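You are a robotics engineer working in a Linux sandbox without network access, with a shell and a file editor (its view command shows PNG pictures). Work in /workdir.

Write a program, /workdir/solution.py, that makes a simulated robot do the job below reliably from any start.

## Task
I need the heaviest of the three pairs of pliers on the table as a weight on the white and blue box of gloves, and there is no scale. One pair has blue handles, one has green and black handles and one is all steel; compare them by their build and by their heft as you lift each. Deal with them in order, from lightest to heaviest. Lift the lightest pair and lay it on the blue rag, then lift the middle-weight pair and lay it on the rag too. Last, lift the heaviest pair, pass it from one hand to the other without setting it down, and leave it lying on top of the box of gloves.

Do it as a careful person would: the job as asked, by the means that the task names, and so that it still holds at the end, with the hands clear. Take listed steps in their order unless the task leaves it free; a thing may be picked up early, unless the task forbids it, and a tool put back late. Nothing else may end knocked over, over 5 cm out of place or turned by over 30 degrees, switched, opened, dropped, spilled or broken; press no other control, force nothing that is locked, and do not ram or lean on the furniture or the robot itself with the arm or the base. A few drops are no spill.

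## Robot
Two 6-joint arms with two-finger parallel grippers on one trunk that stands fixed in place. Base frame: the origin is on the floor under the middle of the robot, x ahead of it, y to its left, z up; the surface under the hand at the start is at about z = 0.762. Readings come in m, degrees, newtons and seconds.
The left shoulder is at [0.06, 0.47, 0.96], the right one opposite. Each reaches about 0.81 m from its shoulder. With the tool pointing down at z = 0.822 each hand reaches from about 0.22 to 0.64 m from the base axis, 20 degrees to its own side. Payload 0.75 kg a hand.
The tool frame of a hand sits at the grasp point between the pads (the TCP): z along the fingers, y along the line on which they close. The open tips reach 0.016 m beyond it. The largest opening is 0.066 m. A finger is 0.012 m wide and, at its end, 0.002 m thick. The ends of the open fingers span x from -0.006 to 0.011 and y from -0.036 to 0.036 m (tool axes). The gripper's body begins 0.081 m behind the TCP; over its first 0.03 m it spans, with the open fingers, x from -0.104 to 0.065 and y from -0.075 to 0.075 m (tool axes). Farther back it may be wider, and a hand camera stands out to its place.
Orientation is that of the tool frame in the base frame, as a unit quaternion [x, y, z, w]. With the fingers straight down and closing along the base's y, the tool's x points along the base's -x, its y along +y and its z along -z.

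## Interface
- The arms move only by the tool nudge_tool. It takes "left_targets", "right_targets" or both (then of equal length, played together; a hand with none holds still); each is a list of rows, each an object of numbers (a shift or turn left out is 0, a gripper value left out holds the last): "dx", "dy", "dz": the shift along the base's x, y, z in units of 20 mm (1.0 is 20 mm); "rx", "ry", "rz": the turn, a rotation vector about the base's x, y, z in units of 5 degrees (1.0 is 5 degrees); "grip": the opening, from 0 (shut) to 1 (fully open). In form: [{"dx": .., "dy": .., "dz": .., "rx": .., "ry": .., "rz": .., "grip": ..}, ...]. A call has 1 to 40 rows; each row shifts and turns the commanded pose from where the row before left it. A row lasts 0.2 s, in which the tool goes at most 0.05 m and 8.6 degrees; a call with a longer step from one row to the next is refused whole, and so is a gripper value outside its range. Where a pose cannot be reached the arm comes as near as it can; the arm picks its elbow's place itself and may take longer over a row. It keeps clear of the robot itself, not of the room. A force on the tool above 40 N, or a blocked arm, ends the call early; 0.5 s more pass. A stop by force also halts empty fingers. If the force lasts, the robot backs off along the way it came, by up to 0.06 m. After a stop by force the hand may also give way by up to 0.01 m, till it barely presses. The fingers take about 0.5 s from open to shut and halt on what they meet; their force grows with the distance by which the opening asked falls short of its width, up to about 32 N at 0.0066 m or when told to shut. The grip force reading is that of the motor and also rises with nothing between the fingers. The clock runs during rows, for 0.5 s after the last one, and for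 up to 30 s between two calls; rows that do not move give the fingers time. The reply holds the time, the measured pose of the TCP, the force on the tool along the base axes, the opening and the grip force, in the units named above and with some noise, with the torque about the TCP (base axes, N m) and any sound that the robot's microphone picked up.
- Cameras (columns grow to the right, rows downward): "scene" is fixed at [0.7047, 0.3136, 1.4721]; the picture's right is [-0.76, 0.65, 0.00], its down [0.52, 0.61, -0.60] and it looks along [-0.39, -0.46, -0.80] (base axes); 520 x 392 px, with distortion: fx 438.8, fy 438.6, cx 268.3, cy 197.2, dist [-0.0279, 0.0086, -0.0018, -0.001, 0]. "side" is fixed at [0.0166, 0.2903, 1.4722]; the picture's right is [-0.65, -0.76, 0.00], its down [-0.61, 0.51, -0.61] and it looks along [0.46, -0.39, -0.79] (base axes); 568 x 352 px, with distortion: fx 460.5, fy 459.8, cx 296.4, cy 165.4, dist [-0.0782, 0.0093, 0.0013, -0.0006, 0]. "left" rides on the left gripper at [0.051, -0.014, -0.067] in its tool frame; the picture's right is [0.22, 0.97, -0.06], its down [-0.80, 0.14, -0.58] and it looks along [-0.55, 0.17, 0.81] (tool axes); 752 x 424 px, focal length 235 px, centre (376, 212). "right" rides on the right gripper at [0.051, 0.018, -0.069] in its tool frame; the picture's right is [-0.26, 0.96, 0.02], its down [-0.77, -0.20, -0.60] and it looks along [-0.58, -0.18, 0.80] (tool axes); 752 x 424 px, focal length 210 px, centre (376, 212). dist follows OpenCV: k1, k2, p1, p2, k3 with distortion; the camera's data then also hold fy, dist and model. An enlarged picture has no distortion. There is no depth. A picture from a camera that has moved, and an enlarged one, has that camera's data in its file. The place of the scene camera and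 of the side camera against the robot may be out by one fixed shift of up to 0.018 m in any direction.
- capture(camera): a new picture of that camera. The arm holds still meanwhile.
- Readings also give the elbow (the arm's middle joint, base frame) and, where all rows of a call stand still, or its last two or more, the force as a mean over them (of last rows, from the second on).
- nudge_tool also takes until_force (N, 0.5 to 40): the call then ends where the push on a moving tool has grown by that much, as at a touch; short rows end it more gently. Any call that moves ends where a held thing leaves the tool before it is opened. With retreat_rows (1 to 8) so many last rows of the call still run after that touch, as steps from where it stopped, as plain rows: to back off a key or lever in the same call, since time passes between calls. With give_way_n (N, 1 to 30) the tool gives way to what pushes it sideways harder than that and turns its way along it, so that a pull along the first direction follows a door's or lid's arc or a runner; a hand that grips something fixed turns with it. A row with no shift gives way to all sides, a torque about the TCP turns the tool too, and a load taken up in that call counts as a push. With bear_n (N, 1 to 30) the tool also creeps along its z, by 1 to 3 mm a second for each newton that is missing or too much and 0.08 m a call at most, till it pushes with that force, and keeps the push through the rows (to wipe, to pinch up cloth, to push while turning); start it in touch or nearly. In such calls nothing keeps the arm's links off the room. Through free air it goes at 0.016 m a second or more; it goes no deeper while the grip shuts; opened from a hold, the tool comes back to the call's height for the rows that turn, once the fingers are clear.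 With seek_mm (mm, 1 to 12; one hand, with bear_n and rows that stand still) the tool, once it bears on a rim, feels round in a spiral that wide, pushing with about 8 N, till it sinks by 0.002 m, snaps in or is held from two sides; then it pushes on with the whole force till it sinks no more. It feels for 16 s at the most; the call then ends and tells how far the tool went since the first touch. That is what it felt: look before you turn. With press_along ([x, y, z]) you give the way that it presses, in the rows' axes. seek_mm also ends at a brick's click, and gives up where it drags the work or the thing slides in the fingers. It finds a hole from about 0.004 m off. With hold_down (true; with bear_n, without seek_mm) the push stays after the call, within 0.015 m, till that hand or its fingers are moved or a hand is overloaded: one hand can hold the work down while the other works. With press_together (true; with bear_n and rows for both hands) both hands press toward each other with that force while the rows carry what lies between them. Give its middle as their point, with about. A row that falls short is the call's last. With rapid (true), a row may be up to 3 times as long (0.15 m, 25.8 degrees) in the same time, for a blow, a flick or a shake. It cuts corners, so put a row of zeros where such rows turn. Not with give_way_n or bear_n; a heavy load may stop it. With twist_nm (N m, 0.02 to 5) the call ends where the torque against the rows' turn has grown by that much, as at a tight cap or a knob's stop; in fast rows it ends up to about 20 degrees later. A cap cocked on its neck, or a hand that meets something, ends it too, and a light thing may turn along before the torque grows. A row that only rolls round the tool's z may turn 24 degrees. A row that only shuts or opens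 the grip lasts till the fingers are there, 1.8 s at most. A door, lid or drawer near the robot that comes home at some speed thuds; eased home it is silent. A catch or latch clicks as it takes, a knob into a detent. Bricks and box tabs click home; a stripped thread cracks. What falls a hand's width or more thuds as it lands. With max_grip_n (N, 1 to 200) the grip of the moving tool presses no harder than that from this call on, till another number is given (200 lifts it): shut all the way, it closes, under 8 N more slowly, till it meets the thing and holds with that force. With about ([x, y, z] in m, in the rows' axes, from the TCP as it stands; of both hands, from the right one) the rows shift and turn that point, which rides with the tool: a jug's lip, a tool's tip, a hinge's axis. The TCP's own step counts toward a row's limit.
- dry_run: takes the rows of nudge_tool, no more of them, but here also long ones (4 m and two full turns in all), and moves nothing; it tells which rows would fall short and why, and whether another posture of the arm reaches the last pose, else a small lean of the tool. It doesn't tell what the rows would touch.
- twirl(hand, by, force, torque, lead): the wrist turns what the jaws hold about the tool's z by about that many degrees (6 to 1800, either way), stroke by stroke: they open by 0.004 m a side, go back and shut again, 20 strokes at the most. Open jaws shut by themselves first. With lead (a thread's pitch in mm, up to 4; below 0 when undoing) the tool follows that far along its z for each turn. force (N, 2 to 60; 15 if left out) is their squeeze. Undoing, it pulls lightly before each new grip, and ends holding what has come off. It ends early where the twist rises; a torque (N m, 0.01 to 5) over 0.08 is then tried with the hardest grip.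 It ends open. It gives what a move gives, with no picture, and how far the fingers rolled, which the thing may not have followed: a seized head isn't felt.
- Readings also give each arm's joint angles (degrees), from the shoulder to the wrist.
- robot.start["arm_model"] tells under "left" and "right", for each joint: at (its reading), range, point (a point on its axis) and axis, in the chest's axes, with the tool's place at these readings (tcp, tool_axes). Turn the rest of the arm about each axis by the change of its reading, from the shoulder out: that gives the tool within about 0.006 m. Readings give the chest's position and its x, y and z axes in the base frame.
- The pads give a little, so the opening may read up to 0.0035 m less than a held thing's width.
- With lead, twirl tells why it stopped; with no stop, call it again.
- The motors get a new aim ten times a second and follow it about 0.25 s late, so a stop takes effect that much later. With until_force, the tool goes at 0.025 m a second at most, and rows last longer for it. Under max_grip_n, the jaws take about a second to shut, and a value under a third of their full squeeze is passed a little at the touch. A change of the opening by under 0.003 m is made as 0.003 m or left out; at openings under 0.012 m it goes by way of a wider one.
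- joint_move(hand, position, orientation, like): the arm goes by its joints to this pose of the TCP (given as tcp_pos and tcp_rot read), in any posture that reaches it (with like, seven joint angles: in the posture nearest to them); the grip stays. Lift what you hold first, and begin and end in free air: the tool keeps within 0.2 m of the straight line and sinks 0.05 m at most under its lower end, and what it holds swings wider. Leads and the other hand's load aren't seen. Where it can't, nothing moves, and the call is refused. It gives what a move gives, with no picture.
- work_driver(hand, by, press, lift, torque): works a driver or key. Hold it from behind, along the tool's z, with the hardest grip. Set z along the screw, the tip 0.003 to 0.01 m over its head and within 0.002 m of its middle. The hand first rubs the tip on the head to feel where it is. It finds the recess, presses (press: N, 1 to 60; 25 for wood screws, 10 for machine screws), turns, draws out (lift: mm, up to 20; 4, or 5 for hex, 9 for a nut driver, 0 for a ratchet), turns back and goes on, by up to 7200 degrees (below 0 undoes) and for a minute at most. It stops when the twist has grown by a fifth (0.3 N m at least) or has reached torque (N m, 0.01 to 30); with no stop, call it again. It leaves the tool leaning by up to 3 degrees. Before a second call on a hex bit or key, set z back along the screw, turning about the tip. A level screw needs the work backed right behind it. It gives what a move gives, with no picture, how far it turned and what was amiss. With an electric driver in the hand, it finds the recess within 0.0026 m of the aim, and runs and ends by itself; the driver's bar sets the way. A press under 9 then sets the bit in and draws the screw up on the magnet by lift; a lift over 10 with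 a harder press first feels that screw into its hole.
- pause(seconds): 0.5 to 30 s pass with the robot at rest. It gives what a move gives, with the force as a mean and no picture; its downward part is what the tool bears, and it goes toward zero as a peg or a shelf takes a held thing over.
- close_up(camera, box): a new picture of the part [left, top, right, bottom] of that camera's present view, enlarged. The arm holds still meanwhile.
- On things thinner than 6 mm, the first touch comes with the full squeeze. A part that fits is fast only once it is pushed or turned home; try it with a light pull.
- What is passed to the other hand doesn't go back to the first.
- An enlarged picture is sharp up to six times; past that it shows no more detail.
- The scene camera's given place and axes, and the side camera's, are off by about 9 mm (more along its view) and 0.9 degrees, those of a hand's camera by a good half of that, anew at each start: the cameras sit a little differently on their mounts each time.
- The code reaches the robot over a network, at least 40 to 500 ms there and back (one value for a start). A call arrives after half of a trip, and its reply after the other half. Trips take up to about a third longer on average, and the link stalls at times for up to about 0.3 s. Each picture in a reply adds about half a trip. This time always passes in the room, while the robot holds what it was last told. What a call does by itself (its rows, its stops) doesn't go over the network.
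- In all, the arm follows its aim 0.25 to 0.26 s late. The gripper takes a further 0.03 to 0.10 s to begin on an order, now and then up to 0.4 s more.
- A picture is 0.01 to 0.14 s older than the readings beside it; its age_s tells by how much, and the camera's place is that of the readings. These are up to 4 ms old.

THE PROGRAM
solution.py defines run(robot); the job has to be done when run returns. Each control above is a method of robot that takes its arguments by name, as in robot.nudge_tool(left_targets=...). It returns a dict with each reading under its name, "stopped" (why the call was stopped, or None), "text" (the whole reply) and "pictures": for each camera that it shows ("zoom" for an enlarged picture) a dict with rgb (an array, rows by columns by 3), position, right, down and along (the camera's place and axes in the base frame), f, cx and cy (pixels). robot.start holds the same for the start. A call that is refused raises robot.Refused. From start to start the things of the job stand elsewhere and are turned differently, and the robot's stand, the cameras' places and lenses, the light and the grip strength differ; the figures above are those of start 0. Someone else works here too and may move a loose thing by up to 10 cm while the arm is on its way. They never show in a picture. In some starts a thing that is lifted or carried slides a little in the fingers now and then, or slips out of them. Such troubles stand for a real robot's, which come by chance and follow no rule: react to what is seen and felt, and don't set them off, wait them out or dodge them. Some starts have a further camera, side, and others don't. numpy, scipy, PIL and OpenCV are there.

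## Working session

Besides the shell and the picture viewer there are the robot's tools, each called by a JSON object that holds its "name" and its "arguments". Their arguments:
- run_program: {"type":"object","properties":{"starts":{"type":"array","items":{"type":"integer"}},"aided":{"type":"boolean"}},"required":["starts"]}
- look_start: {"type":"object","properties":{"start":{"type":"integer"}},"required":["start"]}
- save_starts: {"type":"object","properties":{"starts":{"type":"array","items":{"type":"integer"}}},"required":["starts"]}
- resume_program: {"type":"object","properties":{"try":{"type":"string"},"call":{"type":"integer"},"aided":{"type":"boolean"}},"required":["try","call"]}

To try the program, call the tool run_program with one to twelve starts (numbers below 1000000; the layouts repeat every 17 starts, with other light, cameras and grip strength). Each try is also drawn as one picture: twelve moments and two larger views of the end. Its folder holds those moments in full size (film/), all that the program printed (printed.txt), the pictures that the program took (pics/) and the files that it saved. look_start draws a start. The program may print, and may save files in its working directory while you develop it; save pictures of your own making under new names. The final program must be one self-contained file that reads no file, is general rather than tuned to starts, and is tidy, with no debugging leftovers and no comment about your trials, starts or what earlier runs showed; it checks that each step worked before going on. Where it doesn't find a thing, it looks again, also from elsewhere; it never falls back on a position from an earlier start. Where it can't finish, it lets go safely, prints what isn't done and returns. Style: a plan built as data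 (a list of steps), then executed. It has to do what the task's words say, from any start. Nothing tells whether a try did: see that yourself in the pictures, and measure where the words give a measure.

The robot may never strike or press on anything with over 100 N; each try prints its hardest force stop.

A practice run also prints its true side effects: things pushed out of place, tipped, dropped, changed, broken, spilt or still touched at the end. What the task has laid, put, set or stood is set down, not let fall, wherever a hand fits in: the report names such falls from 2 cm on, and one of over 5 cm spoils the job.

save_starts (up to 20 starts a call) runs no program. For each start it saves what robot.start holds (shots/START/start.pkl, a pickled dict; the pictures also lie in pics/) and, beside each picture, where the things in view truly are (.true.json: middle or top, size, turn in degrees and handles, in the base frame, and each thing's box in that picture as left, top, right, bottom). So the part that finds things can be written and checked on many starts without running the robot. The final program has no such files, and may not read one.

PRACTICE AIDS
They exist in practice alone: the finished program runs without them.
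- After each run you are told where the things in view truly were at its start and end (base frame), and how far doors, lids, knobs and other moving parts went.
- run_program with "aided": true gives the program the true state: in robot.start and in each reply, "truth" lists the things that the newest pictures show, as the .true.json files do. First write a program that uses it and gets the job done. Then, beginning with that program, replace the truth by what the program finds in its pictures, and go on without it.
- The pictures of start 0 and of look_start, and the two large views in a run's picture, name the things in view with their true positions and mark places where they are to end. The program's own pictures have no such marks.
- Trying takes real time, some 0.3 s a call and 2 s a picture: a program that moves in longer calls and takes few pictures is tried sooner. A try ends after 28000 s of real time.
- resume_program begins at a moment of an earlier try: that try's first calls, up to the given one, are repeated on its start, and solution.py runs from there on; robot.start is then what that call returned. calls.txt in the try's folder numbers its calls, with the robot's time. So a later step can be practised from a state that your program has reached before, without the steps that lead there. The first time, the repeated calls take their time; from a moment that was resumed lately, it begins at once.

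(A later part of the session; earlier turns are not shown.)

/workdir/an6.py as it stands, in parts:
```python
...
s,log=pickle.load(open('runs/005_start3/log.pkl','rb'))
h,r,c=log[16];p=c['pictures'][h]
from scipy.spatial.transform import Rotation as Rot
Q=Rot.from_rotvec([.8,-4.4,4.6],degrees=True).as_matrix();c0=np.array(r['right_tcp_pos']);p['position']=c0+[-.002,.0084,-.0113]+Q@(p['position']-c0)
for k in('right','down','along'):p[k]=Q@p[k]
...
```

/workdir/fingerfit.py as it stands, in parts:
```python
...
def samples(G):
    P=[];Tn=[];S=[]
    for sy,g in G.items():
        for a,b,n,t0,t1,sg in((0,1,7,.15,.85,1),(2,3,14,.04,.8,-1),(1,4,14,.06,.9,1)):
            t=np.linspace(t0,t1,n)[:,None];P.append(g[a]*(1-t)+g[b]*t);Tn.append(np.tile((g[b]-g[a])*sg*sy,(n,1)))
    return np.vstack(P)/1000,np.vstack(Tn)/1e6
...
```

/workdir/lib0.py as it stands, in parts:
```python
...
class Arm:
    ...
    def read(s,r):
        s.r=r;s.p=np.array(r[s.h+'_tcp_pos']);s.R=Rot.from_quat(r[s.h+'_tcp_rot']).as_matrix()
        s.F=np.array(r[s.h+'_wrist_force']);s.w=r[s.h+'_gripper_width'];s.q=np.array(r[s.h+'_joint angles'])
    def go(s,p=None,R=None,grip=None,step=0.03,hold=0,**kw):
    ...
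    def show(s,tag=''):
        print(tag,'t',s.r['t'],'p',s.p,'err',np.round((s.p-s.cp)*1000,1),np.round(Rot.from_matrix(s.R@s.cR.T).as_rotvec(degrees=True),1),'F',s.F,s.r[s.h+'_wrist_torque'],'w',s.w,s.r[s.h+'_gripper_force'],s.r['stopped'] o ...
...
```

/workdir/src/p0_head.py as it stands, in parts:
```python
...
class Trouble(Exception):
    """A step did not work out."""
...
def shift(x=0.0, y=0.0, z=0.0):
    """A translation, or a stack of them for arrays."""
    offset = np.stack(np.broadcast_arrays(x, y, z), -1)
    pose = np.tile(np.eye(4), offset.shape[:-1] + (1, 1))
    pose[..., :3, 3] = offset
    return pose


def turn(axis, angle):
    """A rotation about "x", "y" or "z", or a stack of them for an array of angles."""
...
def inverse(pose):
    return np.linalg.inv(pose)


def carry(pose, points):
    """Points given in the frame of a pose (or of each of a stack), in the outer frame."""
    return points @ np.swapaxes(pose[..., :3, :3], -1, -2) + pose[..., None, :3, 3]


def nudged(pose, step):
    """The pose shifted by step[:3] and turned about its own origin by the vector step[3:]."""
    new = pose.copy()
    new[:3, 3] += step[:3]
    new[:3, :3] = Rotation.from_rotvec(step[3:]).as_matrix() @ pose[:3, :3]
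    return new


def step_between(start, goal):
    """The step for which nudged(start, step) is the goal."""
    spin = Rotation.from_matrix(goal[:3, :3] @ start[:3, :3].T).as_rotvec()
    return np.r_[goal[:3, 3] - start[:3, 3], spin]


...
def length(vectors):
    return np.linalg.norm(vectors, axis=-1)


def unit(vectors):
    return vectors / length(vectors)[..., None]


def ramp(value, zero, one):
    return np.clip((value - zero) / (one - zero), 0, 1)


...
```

View /workdir/v/a.png

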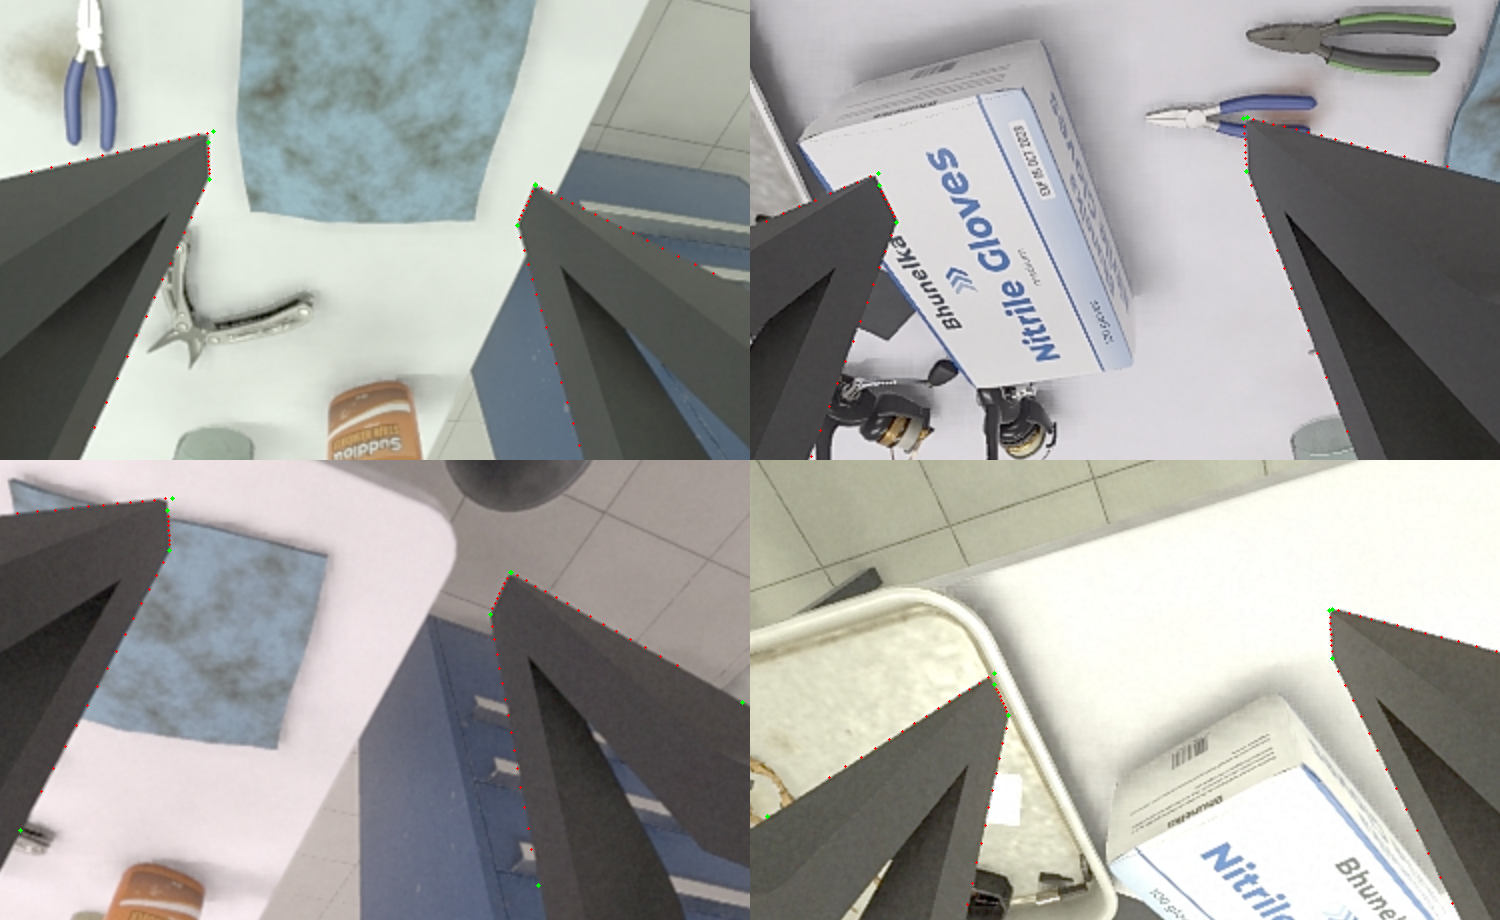

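```bash
cd /workdir; python3 - <<'E'
import json,glob
S={}
for f in glob.glob('shots/*/pics/*.true.json'):
    for t in json.load(open(f))['things']:
        if 'size' in t and t['foot_top_z'][1]>.80: S.setdefault(t['name'],[t['size'],t['foot_top_z'],t['centre'],f.split('/')[1]])
for k,v in S.items(): print(k,v)
E
cat > src/p1_shapes.py <<'E'
# ---------------------------------------------------------------- what the things look like

def along(path, spacing):
    """Evenly spaced points on a polyline, and its direction at each."""
    path = np.asarray(path, float)
    legs = np.diff(path, axis=0)
    ends = np.r_[0, np.cumsum(length(legs[:, :3]))]
    count = max(1, round(ends[-1] / spacing))
    marks = (np.arange(count) + 0.5) * ends[-1] / count
    points = np.stack([np.interp(marks, ends, column) for column in path.T], -1)
    return points, unit(legs[np.searchsorted(ends, marks) - 1, :3])


def level_with(z, path):
    return np.c_[np.asarray(path, float), np.full(len(path), z)]


def circle(x, y, radius):
    angles = np.linspace(0, 2 * np.pi, 25)
    return np.c_[x + radius * np.cos(angles), y + radius * np.sin(angles)]


def rectangle(x, y):
    return [(x, y), (-x, y), (-x, -y), (x, -y), (x, y)]


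class Shape:
    """A drawing of a thing: samples on its edges and colours, and balls that fill its body.

    Pliers have the pivot at the origin, the handles towards +x and the lower face at z = 0.
    "half" (+1 or -1) tells with which of their two halves a part swings.
    """

    def __init__(self, level, thickness, spacing, hinge=(0, 0)):
        self.level = level * MM
        self.thickness = thickness * MM
        self.spacing = spacing
        self.hinge = np.array(hinge) * DEG
        self.points = np.zeros((0, 3))
        self.tangents = np.zeros((0, 3))
        self.halves = np.zeros(0)
        self.cues = np.zeros(0, str)
        self.weights = {}
        self.balls = np.zeros((0, 4))
        self.ball_halves = np.zeros(0)
        self.holds = []

    def draw(self, cue, path, half=0):
        """Adds samples. A cue is "edge", "foot" (a lower edge, drawn anticlockwise, that shows
        only from its own side), a colour, or "no " and a colour."""
        sparse = 1 if cue in ("edge", "foot") else 1.5
        points, tangents = along(path, self.spacing * sparse)
        self.points = np.r_[self.points, points * MM]
        self.tangents = np.r_[self.tangents, tangents]
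        self.halves = np.r_[self.halves, np.full(len(points), half)]
        self.cues = np.r_[self.cues, np.full(len(points), cue)]

    def fill(self, path, half):
        """Adds balls along a polyline of (x, y, radius)."""
        path = np.insert(np.asarray(path, float), 2, self.thickness / MM / 2, axis=1)
        balls = along(path, path[:, 3].mean() * 1.5)[0]
        self.balls = np.r_[self.balls, balls * MM]
        self.ball_halves = np.r_[self.ball_halves, np.full(len(balls), half)]

    @property
    def radius(self):
        return length(self.points[:, :2]).max()


@dataclass
class Hold:
    """A place to grip a pair of pliers: the fingers close across the way that it points."""
    x: float
    y: float
    way: float
    width: float
    half: int
    cost: float


def small_pliers(grip, jaw, colour, stripe=None):
    """Pliers with round handles; grip lists (x, y, radius) along one, jaw outlines one jaw."""
    grip, jaw = np.array(grip, float), np.array(jaw, float)
    radius = grip[:, 2].max()
    shape = Shape(level=radius, thickness=2 * radius, spacing=2.5, hinge=(0, 32))
    for half in (1, -1):
        def line(out, z=radius):
            return level_with(z, np.c_[grip[:, 0], half * (grip[:, 1] + out * grip[:, 2])])

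        x, y, r = grip[-1]
        end = [(x, y + r), (x + r, y + r / 3), (x + r, y - r / 3), (x, y - r)]
        shape.draw("edge", line(1), half)
        shape.draw("edge", line(-1), half)
        shape.draw("edge", level_with(radius, np.multiply(end, (1, half))), half)
        shape.draw("edge", [line(1)[0], line(-1)[0]], half)
        shape.draw("edge", level_with(radius, jaw * (1, -half)), half)
        shape.draw(colour, line(-0.15 if stripe else 0), half)
        shape.draw("no " + colour, line(2.2, 0), half)
        shape.draw("no " + colour, [(x + r + 4, half * (y - 5), 0), (x + r + 4, half * (y + 5), 0)], half)
        if stripe:
            shape.draw(stripe, line(0.72, 1.4 * radius), half)
        shape.fill(np.r_[[(4, 2, 3)], grip] * (1, half, 1), half)
        shape.fill([(jaw[0, 0], 0, 1.5), (-15, -half * 2.5, 3.5), (4, -half * 2.5, 4)], half)
    for x, cost in ((0, 3.0), (18, 0.6), (24, 0.1), (30, 0.0), (37, 0.5), (45, 1.5)):
        width = 2 * np.interp(x, np.r_[0, grip[:, 0]], np.r_[jaw[:, 1].max(), grip[:, 1] + grip[:, 2]])
        shape.holds.append(Hold(x * MM, 0, 0, width * MM, 0, cost))
    shape.weights = {"edge": 1.0, colour: 0.4, "no " + colour: -0.4, **({stripe: 0.3} if stripe else {})}
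    return shape


def multitool(face):
    """The steel pliers, wide open, with one face up (+1) or the other (-1)."""
    shape = Shape(level=16, thickness=16, spacing=3, hinge=(-42, 0))
    halves = {
        1: dict(outline=[(4, 10), (7, 7), (15.5, 7.5), (28, 18), (40.5, 30), (59, 40), (77, 47), (83, 54),
                         (80, 62.5), (71, 66), (54, 57), (38.5, 46), (24, 33.5), (13, 23), (4.5, 18), (4, 10)],
                slots=[[(24, 26), (38.5, 39.5)], [(43, 42.5), (54.5, 49)], [(58.5, 50.5), (67.5, 54)]],
                screws=[(9, 12.5), (76, 56)],
                jaw=[(-11, -4), (-23, -13), (-39.5, -22.5), (-15, -18.5), (-3, -11.5)],
                spine=[(7, 11, 7), (39, 38, 7), (58, 49, 8), (80, 57, 9)],
                holds=[(27, 27, 43, 14, 0.1), (34, 33.5, 41, 14, 0), (42, 40, 35, 15, 0.3), (52, 46, 29, 16, 1.2)]),
        -1: dict(outline=[(5, -17), (7, -23), (15.5, -26.5), (33, -39.5), (54, -54), (74, -62.5), (80, -65),
                          (88, -58.5), (88.5, -49), (84.5, -45), (71, -41), (53, -35), (34, -23), (14.5, -7.5),
                          (7, -10.5), (5, -17)],
                 slots=[[(27.5, -28), (41, -37.5)], [(44.5, -41), (56, -46.5)], [(60.5, -49), (70.5, -53)]],
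                 screws=[(11, -15), (82, -53.5)],
                 jaw=[(-11, 4), (-23, 9.5), (-41.5, 15), (-20.5, 16), (-5, 11)],
                 spine=[(8, -14, 8), (42, -37.5, 8.5), (62, -48, 9), (85, -55, 9.5)],
                 holds=[(29, -28, -37, 16, 0.1), (37, -34, -35, 17, 0), (45, -39.5, -32, 17, 0.3),
                        (55, -45, -25, 18, 1.2)])}
    for side, part in halves.items():
        half, mirror = side * face, (1, face)
        outline = np.multiply(part["outline"], mirror)[::face]
        shape.draw("edge", level_with(15, outline), half)
        shape.draw("foot", level_with(1, outline), half)
        shape.draw("edge", level_with(8, np.multiply(part["jaw"], mirror)), half)
        for slot, rim in product(part["slots"], (-1.1, 1.1)):
            shape.draw("edge", level_with(15.5, np.multiply(slot, mirror) + (0, rim)), half)
        for x, y in part["screws"]:
            shape.draw("edge", level_with(16, circle(x, y * face, 4.2)), half)
        shape.fill(np.multiply(part["spine"], (1, face, 1)), half)
        shape.fill(np.multiply([(3, -2 * side, 8), (*part["jaw"][2], 2)], (1, face, 1)), half)
        for x, y, way, width, cost in part["holds"]:
            shape.holds.append(Hold(x * MM, y * face * MM, way * face * DEG, width * MM, half, cost))
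    shape.weights = {"edge": 1.0, "foot": 0.15}
    return shape


def glove_box():
    shape = Shape(level=66, thickness=66, spacing=6)
    for y in (60, 56, -35, -37):
        shape.draw("edge", level_with(66, [(-104, y), (104, y)]))
    shape.draw("edge", level_with(66, [(-107, 56), (-107, -59), (107, -59), (107, 56)]))
    for x, y in ((104, 58), (105, -36), (84, -9), (84, -1), (10, 22)):
        shape.draw("blue", level_with(66, [(-x, y), (x, y)]))
    for side in (1, -1):
        blank = [(0, -26), (98, -26), (98, 48), (50, 48), (50, 32), (85, 32), (85, 14), (22, 14), (22, 30)]
        shape.draw("no blue", level_with(66, np.multiply(blank, (side, 1))))
        shape.draw("no dark", level_with(66, np.multiply(blank, (side, 1))))
    shape.weights = {"edge": 1.0, "blue": 0.8, "no blue": -0.8, "no dark": -0.5}
    return shape


def rag():
    shape = Shape(level=5, thickness=5, spacing=8)
    shape.draw("edge", level_with(5, rectangle(80, 80)))
    for size in (76, 70, 35):
        shape.draw("teal", level_with(5, rectangle(size, size)))
    for size in (84, 90):
        shape.draw("no teal", level_with(5, rectangle(size, size)))
    shape.weights = {"edge": 0.2, "teal": 1.0, "no teal": -1.0}
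    return shape


def open_fingers():
    """The edges of the open fingers that their own camera sees, from the point between the tips."""
    shape = Shape(level=0, thickness=0, spacing=1.5)
    shape.draw("edge", [(12.3, -46.1, -33.5), (5.7, -32.9, -1.9)])
    shape.draw("edge", [(3.1, -33, -0.5), (-4.6, -32.7, -1.3), (-20, -36.7, -45.8)])
    shape.draw("edge", [(12, 47.7, -33.5), (5.7, 34, -2.2)])
    shape.draw("edge", [(6, 32.5, -1.8), (-4.6, 32.6, -1.4), (-19.9, 36.7, -45.7)])
    for side in (1, -1):
        shape.draw("dark", np.multiply([(9, 46, -33), (1, 35, -3), (-14, 38, -40)], (1, side, 1)))
        shape.draw("no dark", np.multiply([(15, 46, -33), (10, 31, 0), (-6, 30, 0), (-20, 33, -40)], (1, side, 1)))
    shape.weights = {"edge": 1.0, "dark": 0.5, "no dark": -0.5}
    return shape


BLUE, GREEN, STEEL = "blue-handled pliers", "green-and-black pliers", "all-steel pliers"
RAG, BOX = "blue rag", "box of gloves"
PLIERS = (BLUE, GREEN, STEEL)
SHAPES = {
    BLUE: [small_pliers([(14.5, 5.8, 3.2), (22, 8, 3.6), (31, 9.5, 3.9), (42, 9.8, 3.9), (65.5, 9.2, 3.4)],
                        [(-29.5, 0), (-29, 1.5), (-18, 5), (-5, 6), (0, 6), (5, 3.5)], "navy")],
    GREEN: [small_pliers([(14.3, 7.3, 4), (22, 9, 4.4), (32, 10.5, 4.6), (43, 11, 4.6), (70.5, 10.3, 4.1)],
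                         [(-32, 0), (-31.5, 1.7), (-18, 6), (-5, 7.3), (0, 7.4), (6, 4.5)], "dark", "green")],
    STEEL: [multitool(1), multitool(-1)],
    RAG: [rag()],
    BOX: [glove_box()],
}
FINGERS = open_fingers()


E
cat > src/p2_vision.py <<'E'
# ---------------------------------------------------------------- seeing

def blur(image, sigma):
    return cv2.GaussianBlur(image, (0, 0), sigma)


def sample(image, u, v):
    return cv2.remap(image, u.astype(np.float32), v.astype(np.float32), cv2.INTER_LINEAR)


def edge_field(image):
    """Edge strength against the surroundings, as a vector at twice the edge's angle."""
    soft = blur(np.sqrt(image + 0.03), 0.7)
    gx, gy = cv2.Scharr(soft, -1, 1, 0) / 32, cv2.Scharr(soft, -1, 0, 1) / 32
    xx, yy, xy = (gx * gx).mean(2), (gy * gy).mean(2), (gx * gy).mean(2)
    scale = np.sqrt((xx + yy + 1e-8) * (blur(xx + yy, 2.0) + 0.012 ** 2))
    return np.dstack([(yy - xx) / scale, -2 * xy / scale])


def colour_map(image, colour):
    """How much each pixel has the colour, 0 to 1, in a picture where the table is (1, 1, 1)."""
    r, g, b = np.moveaxis(blur(image, 0.8), -1, 0)
    blueness = (b - r) / (b + r + 0.15)
    cyan = (g - r) / np.maximum(b - r, 0.03)
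    yellow = (g - b) / np.maximum(r - b, 0.03)
    recipes = {
        "dark": lambda: ramp((r + g + b) / 3, 0.6, 0.35),
        "blue": lambda: ramp(blueness, 0.04, 0.16),
        "navy": lambda: ramp(blueness, 0.1, 0.22) * ramp(cyan, 0.48, 0.3),
        "teal": lambda: ramp(blueness, 0.03, 0.1) * ramp(cyan, 0.25, 0.42) * ramp(r, 0.8, 0.65),
        "green": lambda: ramp((g - np.maximum(r, b)) / (g + 0.15), 0.05, 0.16),
        "orange": lambda: ramp(-blueness, 0.25, 0.4) * ramp(yellow, 0.62, 0.52) * ramp(yellow, 0.1, 0.2),
        "yellow": lambda: ramp(-blueness, 0.12, 0.22) * ramp(yellow, 0.55, 0.68) * ramp(yellow, 1.3, 1.1),
    }
    return recipes[colour]().astype(np.float32)


class View:
    """A picture with its camera: x of the pose is the picture's right, y its down."""

    def __init__(self, picture, pose=None):
        self.lens = np.array([[picture["f"], 0, picture["cx"] - 0.5],
                              [0, picture.get("fy", picture["f"]), picture["cy"] - 0.5], [0, 0, 1]])
        self.pose = camera_pose(picture) if pose is None else pose
        rgb = np.asarray(picture["rgb"], np.float32)
        self.clear = np.ones(rgb.shape[:2], np.float32)
        if picture.get("dist") is not None:
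            rgb = cv2.undistort(rgb, self.lens, np.asarray(picture["dist"], float))
        pixels = rgb[::4, ::4].reshape(-1, 3)
        palest = np.argsort(pixels.min(1))[int(0.85 * len(pixels)):int(0.97 * len(pixels))]
        self.image = rgb / np.maximum(pixels[palest].mean(0), 1)
        self.maps = {}

    @property
    def eye(self):
        return self.pose[:3, 3]

    def project(self, points):
        """Pixel columns and rows of points; those behind the camera land far outside."""
        seen = (points - self.eye) @ (self.pose[:3, :3] @ self.lens.T)
        depth = np.maximum(seen[..., 2], 1e-4)
        return np.where(seen[..., 2] > 1e-4, seen[..., 0] / depth, -1e4), seen[..., 1] / depth

    def rays(self, pixels):
        return np.c_[pixels, np.ones(len(pixels))] @ inverse(self.lens).T @ self.pose[:3, :3].T

    def hide_hull(self, corners):
        """Marks what a convex body close to the camera covers."""
        local = carry(inverse(self.pose), corners)
        local[:, 2] = np.maximum(local[:, 2], 3 * MM)
        pixels = ((local / local[:, 2:]) @ self.lens.T)[:, :2]
        hull = cv2.convexHull(pixels.astype(np.int32))
        cv2.fillConvexPoly(self.clear, hull, 0)
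        cv2.polylines(self.clear, [hull], True, 0, 8)

    def hide_balls(self, balls):
        depths = (balls[:, :3] - self.eye) @ self.pose[:3, 2]
        for u, v, radius, depth in zip(*self.project(balls[:, :3]), balls[:, 3], depths):
            if depth > 2 * radius:
                cv2.circle(self.clear, (int(u), int(v)), int(1.3 * radius * self.lens[0, 0] / depth) + 4, 0, -1)

    def map(self, cue, smear=0):
        """The edge field or a colour's map, blurred by so many pixels."""
        if (cue, smear) not in self.maps:
            if smear:
                found = blur(self.map(cue), smear) * (np.hypot(1, smear / 2) ** 0.7 if cue == "edge" else 1)
            elif cue == "edge":
                found = edge_field(self.image) * self.clear[..., None]
            else:
                found = colour_map(self.image, cue) * self.clear
            self.maps[cue, smear] = found.astype(np.float32)
        return self.maps[cue, smear]


def camera_pose(picture):
    pose = np.eye(4)
    pose[:3] = np.c_[picture["right"], picture["down"], picture["along"], picture["position"]]
    return pose


def base_cue(cue):
    return "edge" if cue == "foot" else cue.removeprefix("no ")


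def swung(points, halves, hinge):
    """Points of pliers whose handles have moved apart by the angle hinge (or by each of many)."""
    flat = (points[:, 0] + 1j * points[:, 1]) * np.exp(0.5j * np.multiply.outer(hinge, halves))
    return np.stack([flat.real, flat.imag, np.broadcast_to(points[:, 2], flat.shape)], -1)


@dataclass
class Sighting:
    """Where a thing is, how well its drawing matches there and how much of it showed."""
    shape: Shape
    pose: np.ndarray
    size: float = 1.0
    hinge: float = 0.0
    match: float = 0.0
    shown: float = 0.0

    def balls(self):
        """The balls that fill it, in its own frame."""
        balls = self.shape.balls
        return np.c_[swung(balls, self.shape.ball_halves, self.hinge), balls[:, 3]] * self.size

    def balls_in_place(self):
        return placed(self.pose, self.balls())

    def own_middle(self):
        """The middle of its bulk, in its own frame."""
        balls = self.balls()
        if not len(balls):
            return UP * self.shape.level * self.size
        return np.average(balls[:, :3], 0, balls[:, 3] ** 3)

    @property
    def middle(self):
        return carry(self.pose, self.own_middle()[None])[0]


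def placed(pose, balls):
    centres = carry(pose, balls[..., :3])
    return np.concatenate([centres, np.broadcast_to(balls[..., 3:], centres.shape[:-1] + (1,))], -1)


def matches(shape, views, poses, sizes, hinges, smear=0.0):
    """How well the drawing matches the views at each pose, and the share of it that they show."""
    points = carry(poses, swung(shape.points, shape.halves, hinges) * sizes[:, None, None])
    tangents = swung(shape.tangents, shape.halves, hinges) @ np.swapaxes(poses[:, :3, :3], 1, 2)
    total, shown = np.zeros(len(poses)), np.zeros(len(poses))
    for cue, weight in shape.weights.items():
        spots, ways = points[:, shape.cues == cue], tangents[:, shape.cues == cue]
        found, seen, most = 0, 1e-6, 0
        for view in views:
            distance = length(spots[0].mean(0) - view.eye)
            pixels = smear * view.lens[0, 0] / distance
            u, v = view.project(spots)
            values = sample(view.map(base_cue(cue), 2 ** round(np.log2(pixels)) if pixels > 0.8 else 0), u, v)
            if base_cue(cue) == "edge":
                du, dv = np.subtract(view.project(spots + ways * MM), (u, v))
                values = (values[..., 0] * (du * du - dv * dv) + values[..., 1] * 2 * du * dv)
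                values /= du * du + dv * dv + 1e-9
            if cue == "foot":
                outward = np.cross(ways, poses[:, None, :3, 2])
                values *= 2 * (((view.eye - spots) * outward).sum(-1) > 0)
            share = sample(view.clear, u, v).mean(1)
            found = found + values.mean(1) / distance ** 2
            seen = seen + share / distance ** 2
            most = np.maximum(most, share)
        total += weight * found / seen * np.sqrt(np.minimum(1, most / 0.8))
        shown += most * spots.shape[1] / points.shape[1]
    return total, shown


def refine(start, views, slide=5 * MM, spin=4 * DEG, rise=0.0, tip=0.0, grow=0.0, swing=0.0, rounds=12):
    """The best match near a sighting. The arguments tell about how far each part may be off."""
    random = np.random.default_rng(0)
    doubt = np.array([slide, slide, rise, tip, tip, spin, grow, swing])
    centre = start.own_middle()
    sight = start.pose[:3, :3].T @ (np.mean([view.eye for view in views], 0) - start.middle)
    slant = sight[:2] / sight[2] if sight[2] > 0.4 * length(sight) else np.zeros(2)

    def varied(steps):
        x, y, z, about_x, about_y, about_z, larger, wider = (steps * doubt).T
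        sizes = np.exp(larger)
        poses = (start.pose @ shift(centre[0] + x + z * slant[0], centre[1] + y + z * slant[1], z)
                 @ turn("x", about_x) @ turn("y", about_y) @ turn("z", about_z)
                 @ shift(-centre[0] * sizes, -centre[1] * sizes))
        return poses, start.size * sizes, np.clip(start.hinge + wider, *start.shape.hinge)

    mean, spread = np.zeros(8), np.eye(8)
    for _ in range(rounds):
        steps = np.r_[[mean], random.multivariate_normal(mean, spread, 140)]
        smear = 0.4 * slide * np.sqrt(np.linalg.eigvalsh(spread[:2, :2])[0])
        scores = matches(start.shape, views, *varied(steps), smear)[0] - 0.002 * (steps ** 2).sum(1)
        best = steps[np.argsort(-scores)[:18]]
        spread = 0.3 * spread + 0.7 * np.cov(best.T) + 0.3 * np.outer(best.mean(0) - mean, best.mean(0) - mean)
        mean = best.mean(0)
    result = varied(mean[None])
    return Sighting(start.shape, *(column[0] for column in (*result, *matches(start.shape, views, *result))))


def search(like, views, frame, reach, ways, hinges, count):
    """Likely places of a thing on the plane z = 0 of a frame, up to reach from its origin."""
    shape = like.shape
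    cell = (2 if len(shape.balls) else 3) * MM
    rim = int(shape.radius * like.size / cell) + 4
    side = fft.next_fast_len(2 * (int(reach / cell) + rim), True)
    marks = (np.arange(side) - side // 2) * cell
    x, y = np.meshgrid(marks, marks)
    plane = carry(frame, np.dstack([x, y, np.full_like(x, shape.level * like.size)]))
    colours = sorted({base_cue(cue) for cue in shape.weights} - {"edge"})
    layers, cover = np.zeros((side, side, 2 + len(colours)), np.float32), 1e-3
    for view in views:
        u, v = view.project(plane)
        top = sample(view.image, u, v)
        weight = cv2.erode(sample(view.clear, u, v), np.ones((5, 5))) / length(plane - view.eye) ** 4
        layers += np.dstack([edge_field(top)] + [colour_map(top, c) for c in colours]) * weight[..., None]
        cover = cover + weight
    spectrum = fft.rfft2(blur(layers / cover[..., None].astype(np.float32), 0.9), axes=(0, 1))

    trials = list(product(ways, hinges))
    best, which = np.full((side, side), -9.0), np.zeros((side, side), int)
    for index, (way, hinge) in enumerate(trials):
        points = carry(turn("z", way), swung(shape.points, shape.halves, hinge)) * like.size
        tx, ty, _ = carry(turn("z", way), swung(shape.tangents, shape.halves, hinge)).T
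        columns, rows = np.rint(points[:, :2] / cell).astype(int).T
        stamp = np.zeros_like(layers)
        for cue, weight in shape.weights.items():
            mine = shape.cues == cue
            if cue == "edge":
                values = {0: (tx * tx - ty * ty)[mine], 1: (2 * tx * ty)[mine]}
            else:
                values = {} if cue == "foot" else {2 + colours.index(base_cue(cue)): 1.0}
            for layer, value in values.items():
                np.add.at(stamp, (rows[mine], columns[mine], layer), value * weight / mine.sum())
        score = fft.irfft2((spectrum * fft.rfft2(stamp, axes=(0, 1)).conj()).sum(2), (side, side))
        which[score > best] = index
        best = np.maximum(best, score)
    best[np.maximum(abs(x), abs(y)) > reach] = -9
    peaks = np.argwhere((best == ndimage.maximum_filter(best, 7)) & (best > -9))
    found = []
    for row, column in sorted(peaks, key=lambda peak: -best[tuple(peak)])[:count]:
        way, hinge = trials[which[row, column]]
        pose = frame @ shift(marks[column], marks[row]) @ turn("z", way)
        found.append(Sighting(shape, pose, like.size, hinge, best[row, column]))
    return found


def common_spots(first, second, level):
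    """Pixels in two views that show the same spots, and whether each spot is on the rag."""
    def texture(view):
        grey = blur(np.sqrt(view.image.mean(2)), 0.9)
        return np.clip(128 + 900 * (grey - blur(grey, 6)), 0, 255).astype(np.uint8)

    through_plane = np.eye(3) + np.outer(first.eye - second.eye, UP) / (level - first.eye[2])
    warp = second.lens @ second.pose[:3, :3].T @ through_plane @ first.pose[:3, :3] @ inverse(first.lens)
    size, flags = first.clear.shape[::-1], cv2.WARP_INVERSE_MAP | cv2.INTER_LINEAR
    here, there = texture(first), cv2.warpPerspective(texture(second), warp, size, flags=flags)
    both = (first.clear * cv2.warpPerspective(second.clear, warp, size, flags=flags) > 0.99).astype(np.uint8)
    both = cv2.erode(both, np.ones((21, 21)), borderValue=0)
    cloth = cv2.erode(cloth_mask(first), np.ones((13, 13)))
    spots = [cv2.goodFeaturesToTrack(here, 150, 0.02, 6, mask=mask, blockSize=7)
             for mask in (both * cloth, both * (1 - cloth))]
    if spots[0] is None:
        return np.zeros((0, 2)), np.zeros((0, 2)), np.zeros(0, bool)
    spots = np.concatenate([some for some in spots if some is not None])
    moved, went, _ = cv2.calcOpticalFlowPyrLK(here, there, spots, None, winSize=(17, 17), maxLevel=2)
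    back, came, _ = cv2.calcOpticalFlowPyrLK(there, here, moved, None, winSize=(17, 17), maxLevel=2)
    good = (went & came)[:, 0].astype(bool) & (length(back - spots)[:, 0] < 0.4)
    spots, moved = spots[good, 0], cv2.perspectiveTransform(moved, warp)[good, 0]
    return spots, moved, cloth[spots[:, 1].astype(int), spots[:, 0].astype(int)] > 0


def cloth_mask(view):
    """The largest mottled blue patch of a picture that is ringed by the white table."""
    blue = (view.map("teal", 2) > 0.5).astype(np.uint8)
    blue = cv2.morphologyEx(ndimage.binary_fill_holes(blue).astype(np.uint8), cv2.MORPH_OPEN, np.ones((9, 9)))
    labels, count = ndimage.label(blue)
    pale = (view.image.min(2) > 0.7) & (view.clear > 0)

    def merit(label):
        patch = (labels == label).astype(np.uint8)
        ring = (cv2.dilate(patch, np.ones((25, 25))) > cv2.dilate(patch, np.ones((11, 11)))) & (view.clear > 0)
        return np.sqrt(patch.sum()) * (pale[ring].sum() / (ring.sum() + 1)) ** 3

    return (labels == max(range(1, count + 1), key=merit, default=-1)).astype(np.uint8)


def true_lean(views, level):
    """From views of the rag by one hand: the turn that its readings miss, and the rag's height."""
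    pairs = [(i, j, *common_spots(views[i], views[j], level))
             for i in range(len(views)) for j in range(i + 1, len(views))]
    if sum(on_rag.sum() >= 12 for *_, on_rag in pairs) < 2:
        return None

    def misfit(guess):
        wobble = guess[4:].reshape(-1, 6) * np.repeat([0.4 * MM, 0.1 * DEG], 3)
        turns = Rotation.from_rotvec(guess[:3] * DEG + wobble[:, 3:]).as_matrix()
        eyes = [view.eye + small[:3] for view, small in zip(views, wobble)]
        errors = []
        for i, j, here, there, on_rag in pairs:
            a, b = unit(views[i].rays(here)) @ turns[i].T, unit(views[j].rays(there)) @ turns[j].T
            spots = eyes[i] + a[on_rag] * (level + guess[3] * MM - eyes[i][2]) / a[on_rag, 2:]
            errors += [(unit(spots - eyes[j]) - b[on_rag]).ravel(),
                       (unit(np.cross(a, eyes[j] - eyes[i])) * b).sum(1)[~on_rag]]
        errors = np.concatenate(errors) * views[0].lens[0, 0] / 0.4
        return np.r_[np.sign(errors) * np.sqrt(np.log1p(errors ** 2)), guess[:3] / 4, guess[3] / 20, guess[4:]]

    best = least_squares(misfit, np.zeros(4 + 6 * len(views)), diff_step=None, max_nfev=60).x
    return best[:3] * DEG, level + best[3] * MM


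E
cat > src/p3_arm.py <<'E'
# ---------------------------------------------------------------- the arms

TIP = shift(4 * MM, 0, 16 * MM)
FULL_OPENING = 66 * MM
FINGER_BALLS = MM * np.array([
    (-3.5, 1.5, -2, 2), (3.5, 1.5, -2, 2), (-4.5, 2.7, -7, 2.8), (4.5, 2.7, -7, 2.8),
    (-5, 4.5, -14, 4), (5, 4.5, -14, 4), (-8, 7, -24, 6.5), (5, 7, -24, 6.5),
    (-11, 11, -38, 9), (7, 11, -38, 9), (-16, 17, -60, 16), (9, 17, -60, 16)])
FINGER_CORNERS = MM * np.array([
    (-5, -0.5, 0), (6, -0.5, 0), (6, 2, 0), (15, 19, -42), (24, 30, -66), (-30, 5, -72), (-30, 30, -72), (24, 5, -72)])
BODY_BALLS = MM * np.array(
    [(-4, y, -106, 30) for y in (-60, -30, 0, 30, 60)]
    + [(50, -14, -98, 17), (50, 14, -98, 17), (-92, -10, -146, 31), (-92, 10, -146, 31),
       (-50, 0, -140, 22), (-4, 0, -150, 42), (-4, 0, -205, 45)])


def hand_balls(opening):
    """Balls that fill a hand, from the point between its fingertips: fingers first, then body."""
    finger = FINGER_BALLS + np.multiply.outer(opening, (0, 0.5, 0, 0))[..., None, :]
    body = np.broadcast_to(BODY_BALLS, finger.shape[:-2] + BODY_BALLS.shape)
    return np.concatenate([finger, finger * (1, -1, 1, 1), body], -2)


class Linkage:
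    """Kinematics of an arm. Its angles: pan, shoulder, elbow, forearm roll, wrist bend, tool roll."""

    def __init__(self, model, chest):
        self.shoulder, elbow, wrist = carry(chest, np.array(model["point"])[[1, 3, 5]])
        tool = np.eye(4)
        tool[:3] = np.c_[np.transpose(model["tool_axes"]), model["tcp"]]
        tool = chest @ tool
        self.links = length(np.diff([self.shoulder, elbow, wrist, tool[:3, 3]], axis=0))
        rest = self.angles(tool)
        limits = []
        for own, joint in enumerate((0, 1, 3, 4, 5, 6)):
            axis = step_between(self.tool(rest), self.tool(rest + 0.1 * np.eye(6)[own]))[3:]
            sign = np.sign(axis @ chest[:3, :3] @ model["axis"][joint])
            limits.append(sorted(rest[own] + sign * (np.array(model["range"][joint]) - model["at"][joint]) * DEG))
        self.low, self.high = np.transpose(limits)
        self.low[[2, 4]] = np.maximum(self.low[[2, 4]], (18 * DEG, 8 * DEG))

    def angles(self, tool):
        upper, fore, hand = self.links
        wrist = tool[..., :3, 3] - hand * tool[..., :3, 2] - self.shoulder
        pan = np.arctan2(wrist[..., 1], wrist[..., 0])
        elbow = np.arccos(np.clip((length(wrist) ** 2 - upper ** 2 - fore ** 2) / (2 * upper * fore), -1, 1))
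        shoulder = (-np.arctan2(wrist[..., 2], length(wrist[..., :2]))
                    - np.arctan2(fore * np.sin(elbow), upper + fore * np.cos(elbow)))
        rest = turn("y", -shoulder - elbow) @ turn("z", -pan) @ tool @ turn("y", -np.pi / 2)
        return np.stack([pan, shoulder, elbow, np.arctan2(rest[..., 1, 0], -rest[..., 2, 0]),
                         np.arccos(np.clip(rest[..., 0, 0], -1, 1)),
                         np.arctan2(rest[..., 0, 1], rest[..., 0, 2])], -1)

    def forearm(self, angles):
        return (shift(*self.shoulder) @ turn("z", angles[..., 0]) @ turn("y", angles[..., 1])
                @ shift(self.links[0]) @ turn("y", angles[..., 2]))

    def tool(self, angles):
        return (self.forearm(angles) @ shift(self.links[1]) @ turn("x", angles[..., 3]) @ turn("y", angles[..., 4])
                @ turn("x", angles[..., 5]) @ shift(self.links[2]) @ turn("y", np.pi / 2))

    def leeway(self, angles):
        """How far the nearest joint is from its limit, a stretched elbow or a straight wrist."""
        return np.minimum(angles - self.low, self.high - angles).min(-1)


class Slipped(Trouble):
    """What a hand held has left its fingers."""


class Arm:
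    """An arm with its hand and camera. Its pose is that of the point between the fingertips,
    corrected by what the camera has shown of the error in its readings."""

    def __init__(self, robot, side, readings):
        self.robot, self.side, self.readings = robot, side, readings
        chest = np.eye(4)
        chest[:3] = np.c_[np.transpose(readings["chest axes"]), readings["chest position"]]
        self.linkage = Linkage(robot.start["arm_model"][side], chest)
        self.error = np.zeros(6)
        self.mount = inverse(self.pose) @ camera_pose(robot.start["pictures"][side])
        self.load = None

    def read(self, name):
        return np.array(self.readings[f"{self.side}_{name}"])

    def corrected(self, tool):
        tool = tool.copy()
        tool[..., :3, :3] = Rotation.from_rotvec(self.error[3:]).as_matrix() @ tool[..., :3, :3]
        tool[..., :3, 3] += self.error[:3]
        return tool @ TIP

    def angles_for(self, pose):
        tool = pose @ inverse(TIP)
        tool[..., :3, :3] = Rotation.from_rotvec(-self.error[3:]).as_matrix() @ tool[..., :3, :3]
        tool[..., :3, 3] -= self.error[:3]
        return self.linkage.angles(tool)

    def pose_for(self, angles):
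        return self.corrected(self.linkage.tool(angles))

    def leeway(self, pose):
        return self.linkage.leeway(self.angles_for(pose))

    @property
    def pose(self):
        tool = shift(*self.read("tcp_pos"))
        tool[:3, :3] = Rotation.from_quat(self.read("tcp_rot")).as_matrix()
        return self.corrected(tool)

    @property
    def opening(self):
        return float(self.read("gripper_width"))

    def balls(self, pose, opening):
        """Balls that fill the hand and the forearm at a pose."""
        forearm = np.array([(share * self.linkage.links[1], 0, 0, 0.042) for share in (0.2, 0.45, 0.65, 0.83)])
        return np.concatenate([placed(pose, hand_balls(opening)),
                               placed(self.linkage.forearm(self.angles_for(pose)), forearm)], -2)

    def send(self, rows, **options):
        try:
            reply = self.robot.nudge_tool(**{f"{self.side}_targets": rows}, **options)
        except self.robot.Refused as refusal:
            raise Trouble(f"a move of the {self.side} arm was refused: {refusal}") from refusal
        self.readings.update(reply)
        if self.load and self.opening < 5 * MM:
            raise Slipped(f"the pliers slipped out of the {self.side} hand")
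        if reply["stopped"]:
            raise Trouble(f"the {self.side} arm {reply['stopped']}")

    def step(self, *steps, pace=1.0):
        """Shifts and turns the hand by each of the steps, in rows of a gentle length."""
        rows, pose = [], self.pose
        for step in steps:
            count = int(np.ceil(max(length(step[:3]) / 0.024, length(step[3:]) / (7 * DEG), 0.01) / pace))
            for _ in range(count):
                last, pose = pose, nudged(pose, step / count)
                row = step_between(last @ inverse(TIP), pose @ inverse(TIP))
                row[3:] = Rotation.from_rotvec(-self.error[3:]).apply(row[3:])
                rows.append(dict(zip(("dx", "dy", "dz", "rx", "ry", "rz"),
                                     (row / np.repeat([0.02, 5 * DEG], 3)).tolist())))
        for first in range(0, len(rows), 40):
            self.send(rows[first:first + 40])

    def settle(self, goal, within=4 * MM, tries=4, pace=1.0):
        """Goes straight to a pose, making up for what the soft joints lag behind."""
        for attempt in range(tries):
            miss = step_between(self.pose, goal)
            if length(miss[:3]) < within and length(miss[3:]) < within / 0.1:
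                break
            self.step(miss * (0.85 if attempt else 1), pace=pace)

    def follow(self, path, pace=1.0):
        """Runs through poses. The first stretch is short, to take up the lag early."""
        marks = [0, *range(3, len(path), 24), len(path)]
        for first, last in zip(marks, marks[1:]):
            poses = [self.pose, *path[first:last]]
            self.step(*map(step_between, poses, poses[1:]), pace=pace)

    def grip(self, opening):
        self.send([{"grip": float(np.clip(opening / FULL_OPENING, 0, 1))}, {}])

    def picture(self):
        return self.robot.capture(camera=self.side)["pictures"][self.side]

    def view(self, picture=None, pose=None):
        """A view from the hand's camera, without the parts that the fingers cover."""
        pose = self.pose if pose is None else pose
        view = View(picture or self.picture(), pose @ self.mount)
        for side in (1, -1):
            view.hide_hull(carry(pose, (FINGER_CORNERS + (0, self.opening / 2, 0)) * (1, side, 1)))
        return view

    def find_fingers(self, pictures):
        """Corrects the camera's place on the hand by where the open fingers show."""
        views = [View(picture, self.mount) for picture in pictures]
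        tries = [refine(Sighting(FINGERS, shift(z=z)), views, slide=5 * MM, rise=5 * MM, spin=0.1 * DEG, rounds=14)
                 for z in (-7 * MM, 0, 7 * MM)]
        best = max(tries, key=lambda sighting: sighting.match)
        self.mount = inverse(best.pose) @ self.mount
        return best.match


E
cat > t1.py <<'E'
exec(''.join(open(f'src/{f}.py').read() for f in('p0_head','p1_shapes','p2_vision','p3_arm')))
import pickle,os,time,types
np.set_printoptions(precision=2,suppress=True,linewidth=200)
G,offs,good=pickle.load(open('v/fing.pkl','rb'))
k=0
for s in sorted(int(x) for x in os.listdir('shots'))[:6]:
    st=pickle.load(open(f'shots/{s}/start.pkl','rb'))
    for h in('left','right'):
        a=Arm(types.SimpleNamespace(start=st),h,dict(st));m=a.mount.copy();t=time.time()
        sc=a.find_fingers([st['pictures'][h]])
        print(s,h,round(sc,2),(a.mount-m)[:3,3]*1000,offs[k]*1000,round(time.time()-t,1),step_between(a.pose,a.pose_for(a.angles_for(a.pose)))*1000);k+=1
print(a.linkage.low/DEG,a.linkage.high/DEG,a.linkage.links)
s,log=pickle.load(open('runs/005_start3/log.pkl','rb'))
for idx in([0,1,4,5],[1,4,5],[0,2,5],[13,14,15,16]):
    V=[]
    for i in idx:
        h,r,c=log[i];a=Arm(types.SimpleNamespace(start=s),h,dict(s));a.readings.update(r);V.append(a.view(c['pictures'][h]))
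    t=time.time();r=true_lean(V,.767);print(r[0]/DEG,r[1],time.time()-t)
E
python3 t1.py
```

```text
box of nitrile gloves [[0.215, 0.122, 0.066], [0.755, 0.821], [0.49, -0.177, 0.788], '3']
cleaner spray [[0.099, 0.052, 0.225], [0.755, 0.98], [0.655, 0.236, 0.868], '3']
jar lid [[0.075, 0.074, 0.012], [0.854, 0.866], [0.638, 0.157, 0.86], '5']
oil bottle cap [[0.028, 0.027, 0.012], [0.854, 0.866], [0.764, 0.178, 0.86], '17']
black reel [[0.083, 0.033, 0.098], [0.757, 0.859], [0.661, -0.524, 0.808], '27']
waste oil jar [[0.076, 0.076, 0.098], [0.756, 0.854], [0.741, 0.13, 0.805], '9']
0 left 1.62 [ 1.13 -0.6  -6.25] [ 1.13 -0.75 -6.74] 0.2 [ 0. -0.  0.  0.  0. -0.]
0 right 1.87 [-2.11  4.04 -3.23] [-2.37  3.59 -3.34] 0.2 [-0.  0.  0. -0. -0.  0.]
1 left 1.68 [ 0.22  4.47 -3.8 ] [ 0.2   3.83 -4.01] 0.2 [ 0.  0. -0. -0. -0.  0.]
1 right 1.85 [ 2.27 -0.18 -0.65] [ 1.93 -0.35 -0.45] 0.2 [-0. -0.  0. -0.  0. -0.]
2 left 1.53 [-3.86 -1.06  1.78] [-3.85 -1.5   1.58] 0.2 [-0. -0.  0.  0.  0. -0.]
2 right 1.88 [ 2.07 -3.59 -2.15] [ 1.87 -4.11 -2.2 ] 0.2 [-0. -0.  0.  0. -0. -0.]
3 left 1.48 [ 0.14 -2.89  2.72] [ 0.1  -3.61  2.69] 0.2 [ 0.  0.  0. -0. -0. -0.]
3 right 1.63 [-1.32  0.6   6.36] [-1.54  0.34  6.13] 0.2 [ 0.  0.  0.  0.  0. -0.]
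4 left 1.54 [3.09 2.19 0.43] [2.97 1.59 0.41] 0.2 [-0.  0.  0.  0.  0.  0.]
4 right 1.74 [5.47 5.63 2.18] [5.3  4.92 2.15] 0.2 [ 0.  0.  0. -0.  0.  0.]
5 left 1.66 [ 1.05 -1.62 -3.24] [ 1.25 -2.47 -3.52] 0.2 [ 0.  0. -0.  0. -0.  0.]
5 right 1.79 [ 4.34  6.4  -0.29] [ 4.05  5.63 -0.36] 0.2 [-0.  0.  0. -0.  0. -0.]
[-175.02 -182.8    18.   -175.04    8.   -174.94] [174.98  -8.8  166.82 174.96 125.95 175.06] [0.31 0.3  0.2 ]
[ 0.44 -0.63 -3.37] 0.767530289826174 0.5153622627258301
[ 0.52 -0.54 -3.3 ] 0.7678658115159298 0.2309861183166504
[ 0.32 -0.75 -3.12] 0.7678233982769136 0.2357652187347412
[ 0.75 -4.25  2.09] 0.7720191133547802 0.446530818939209
```

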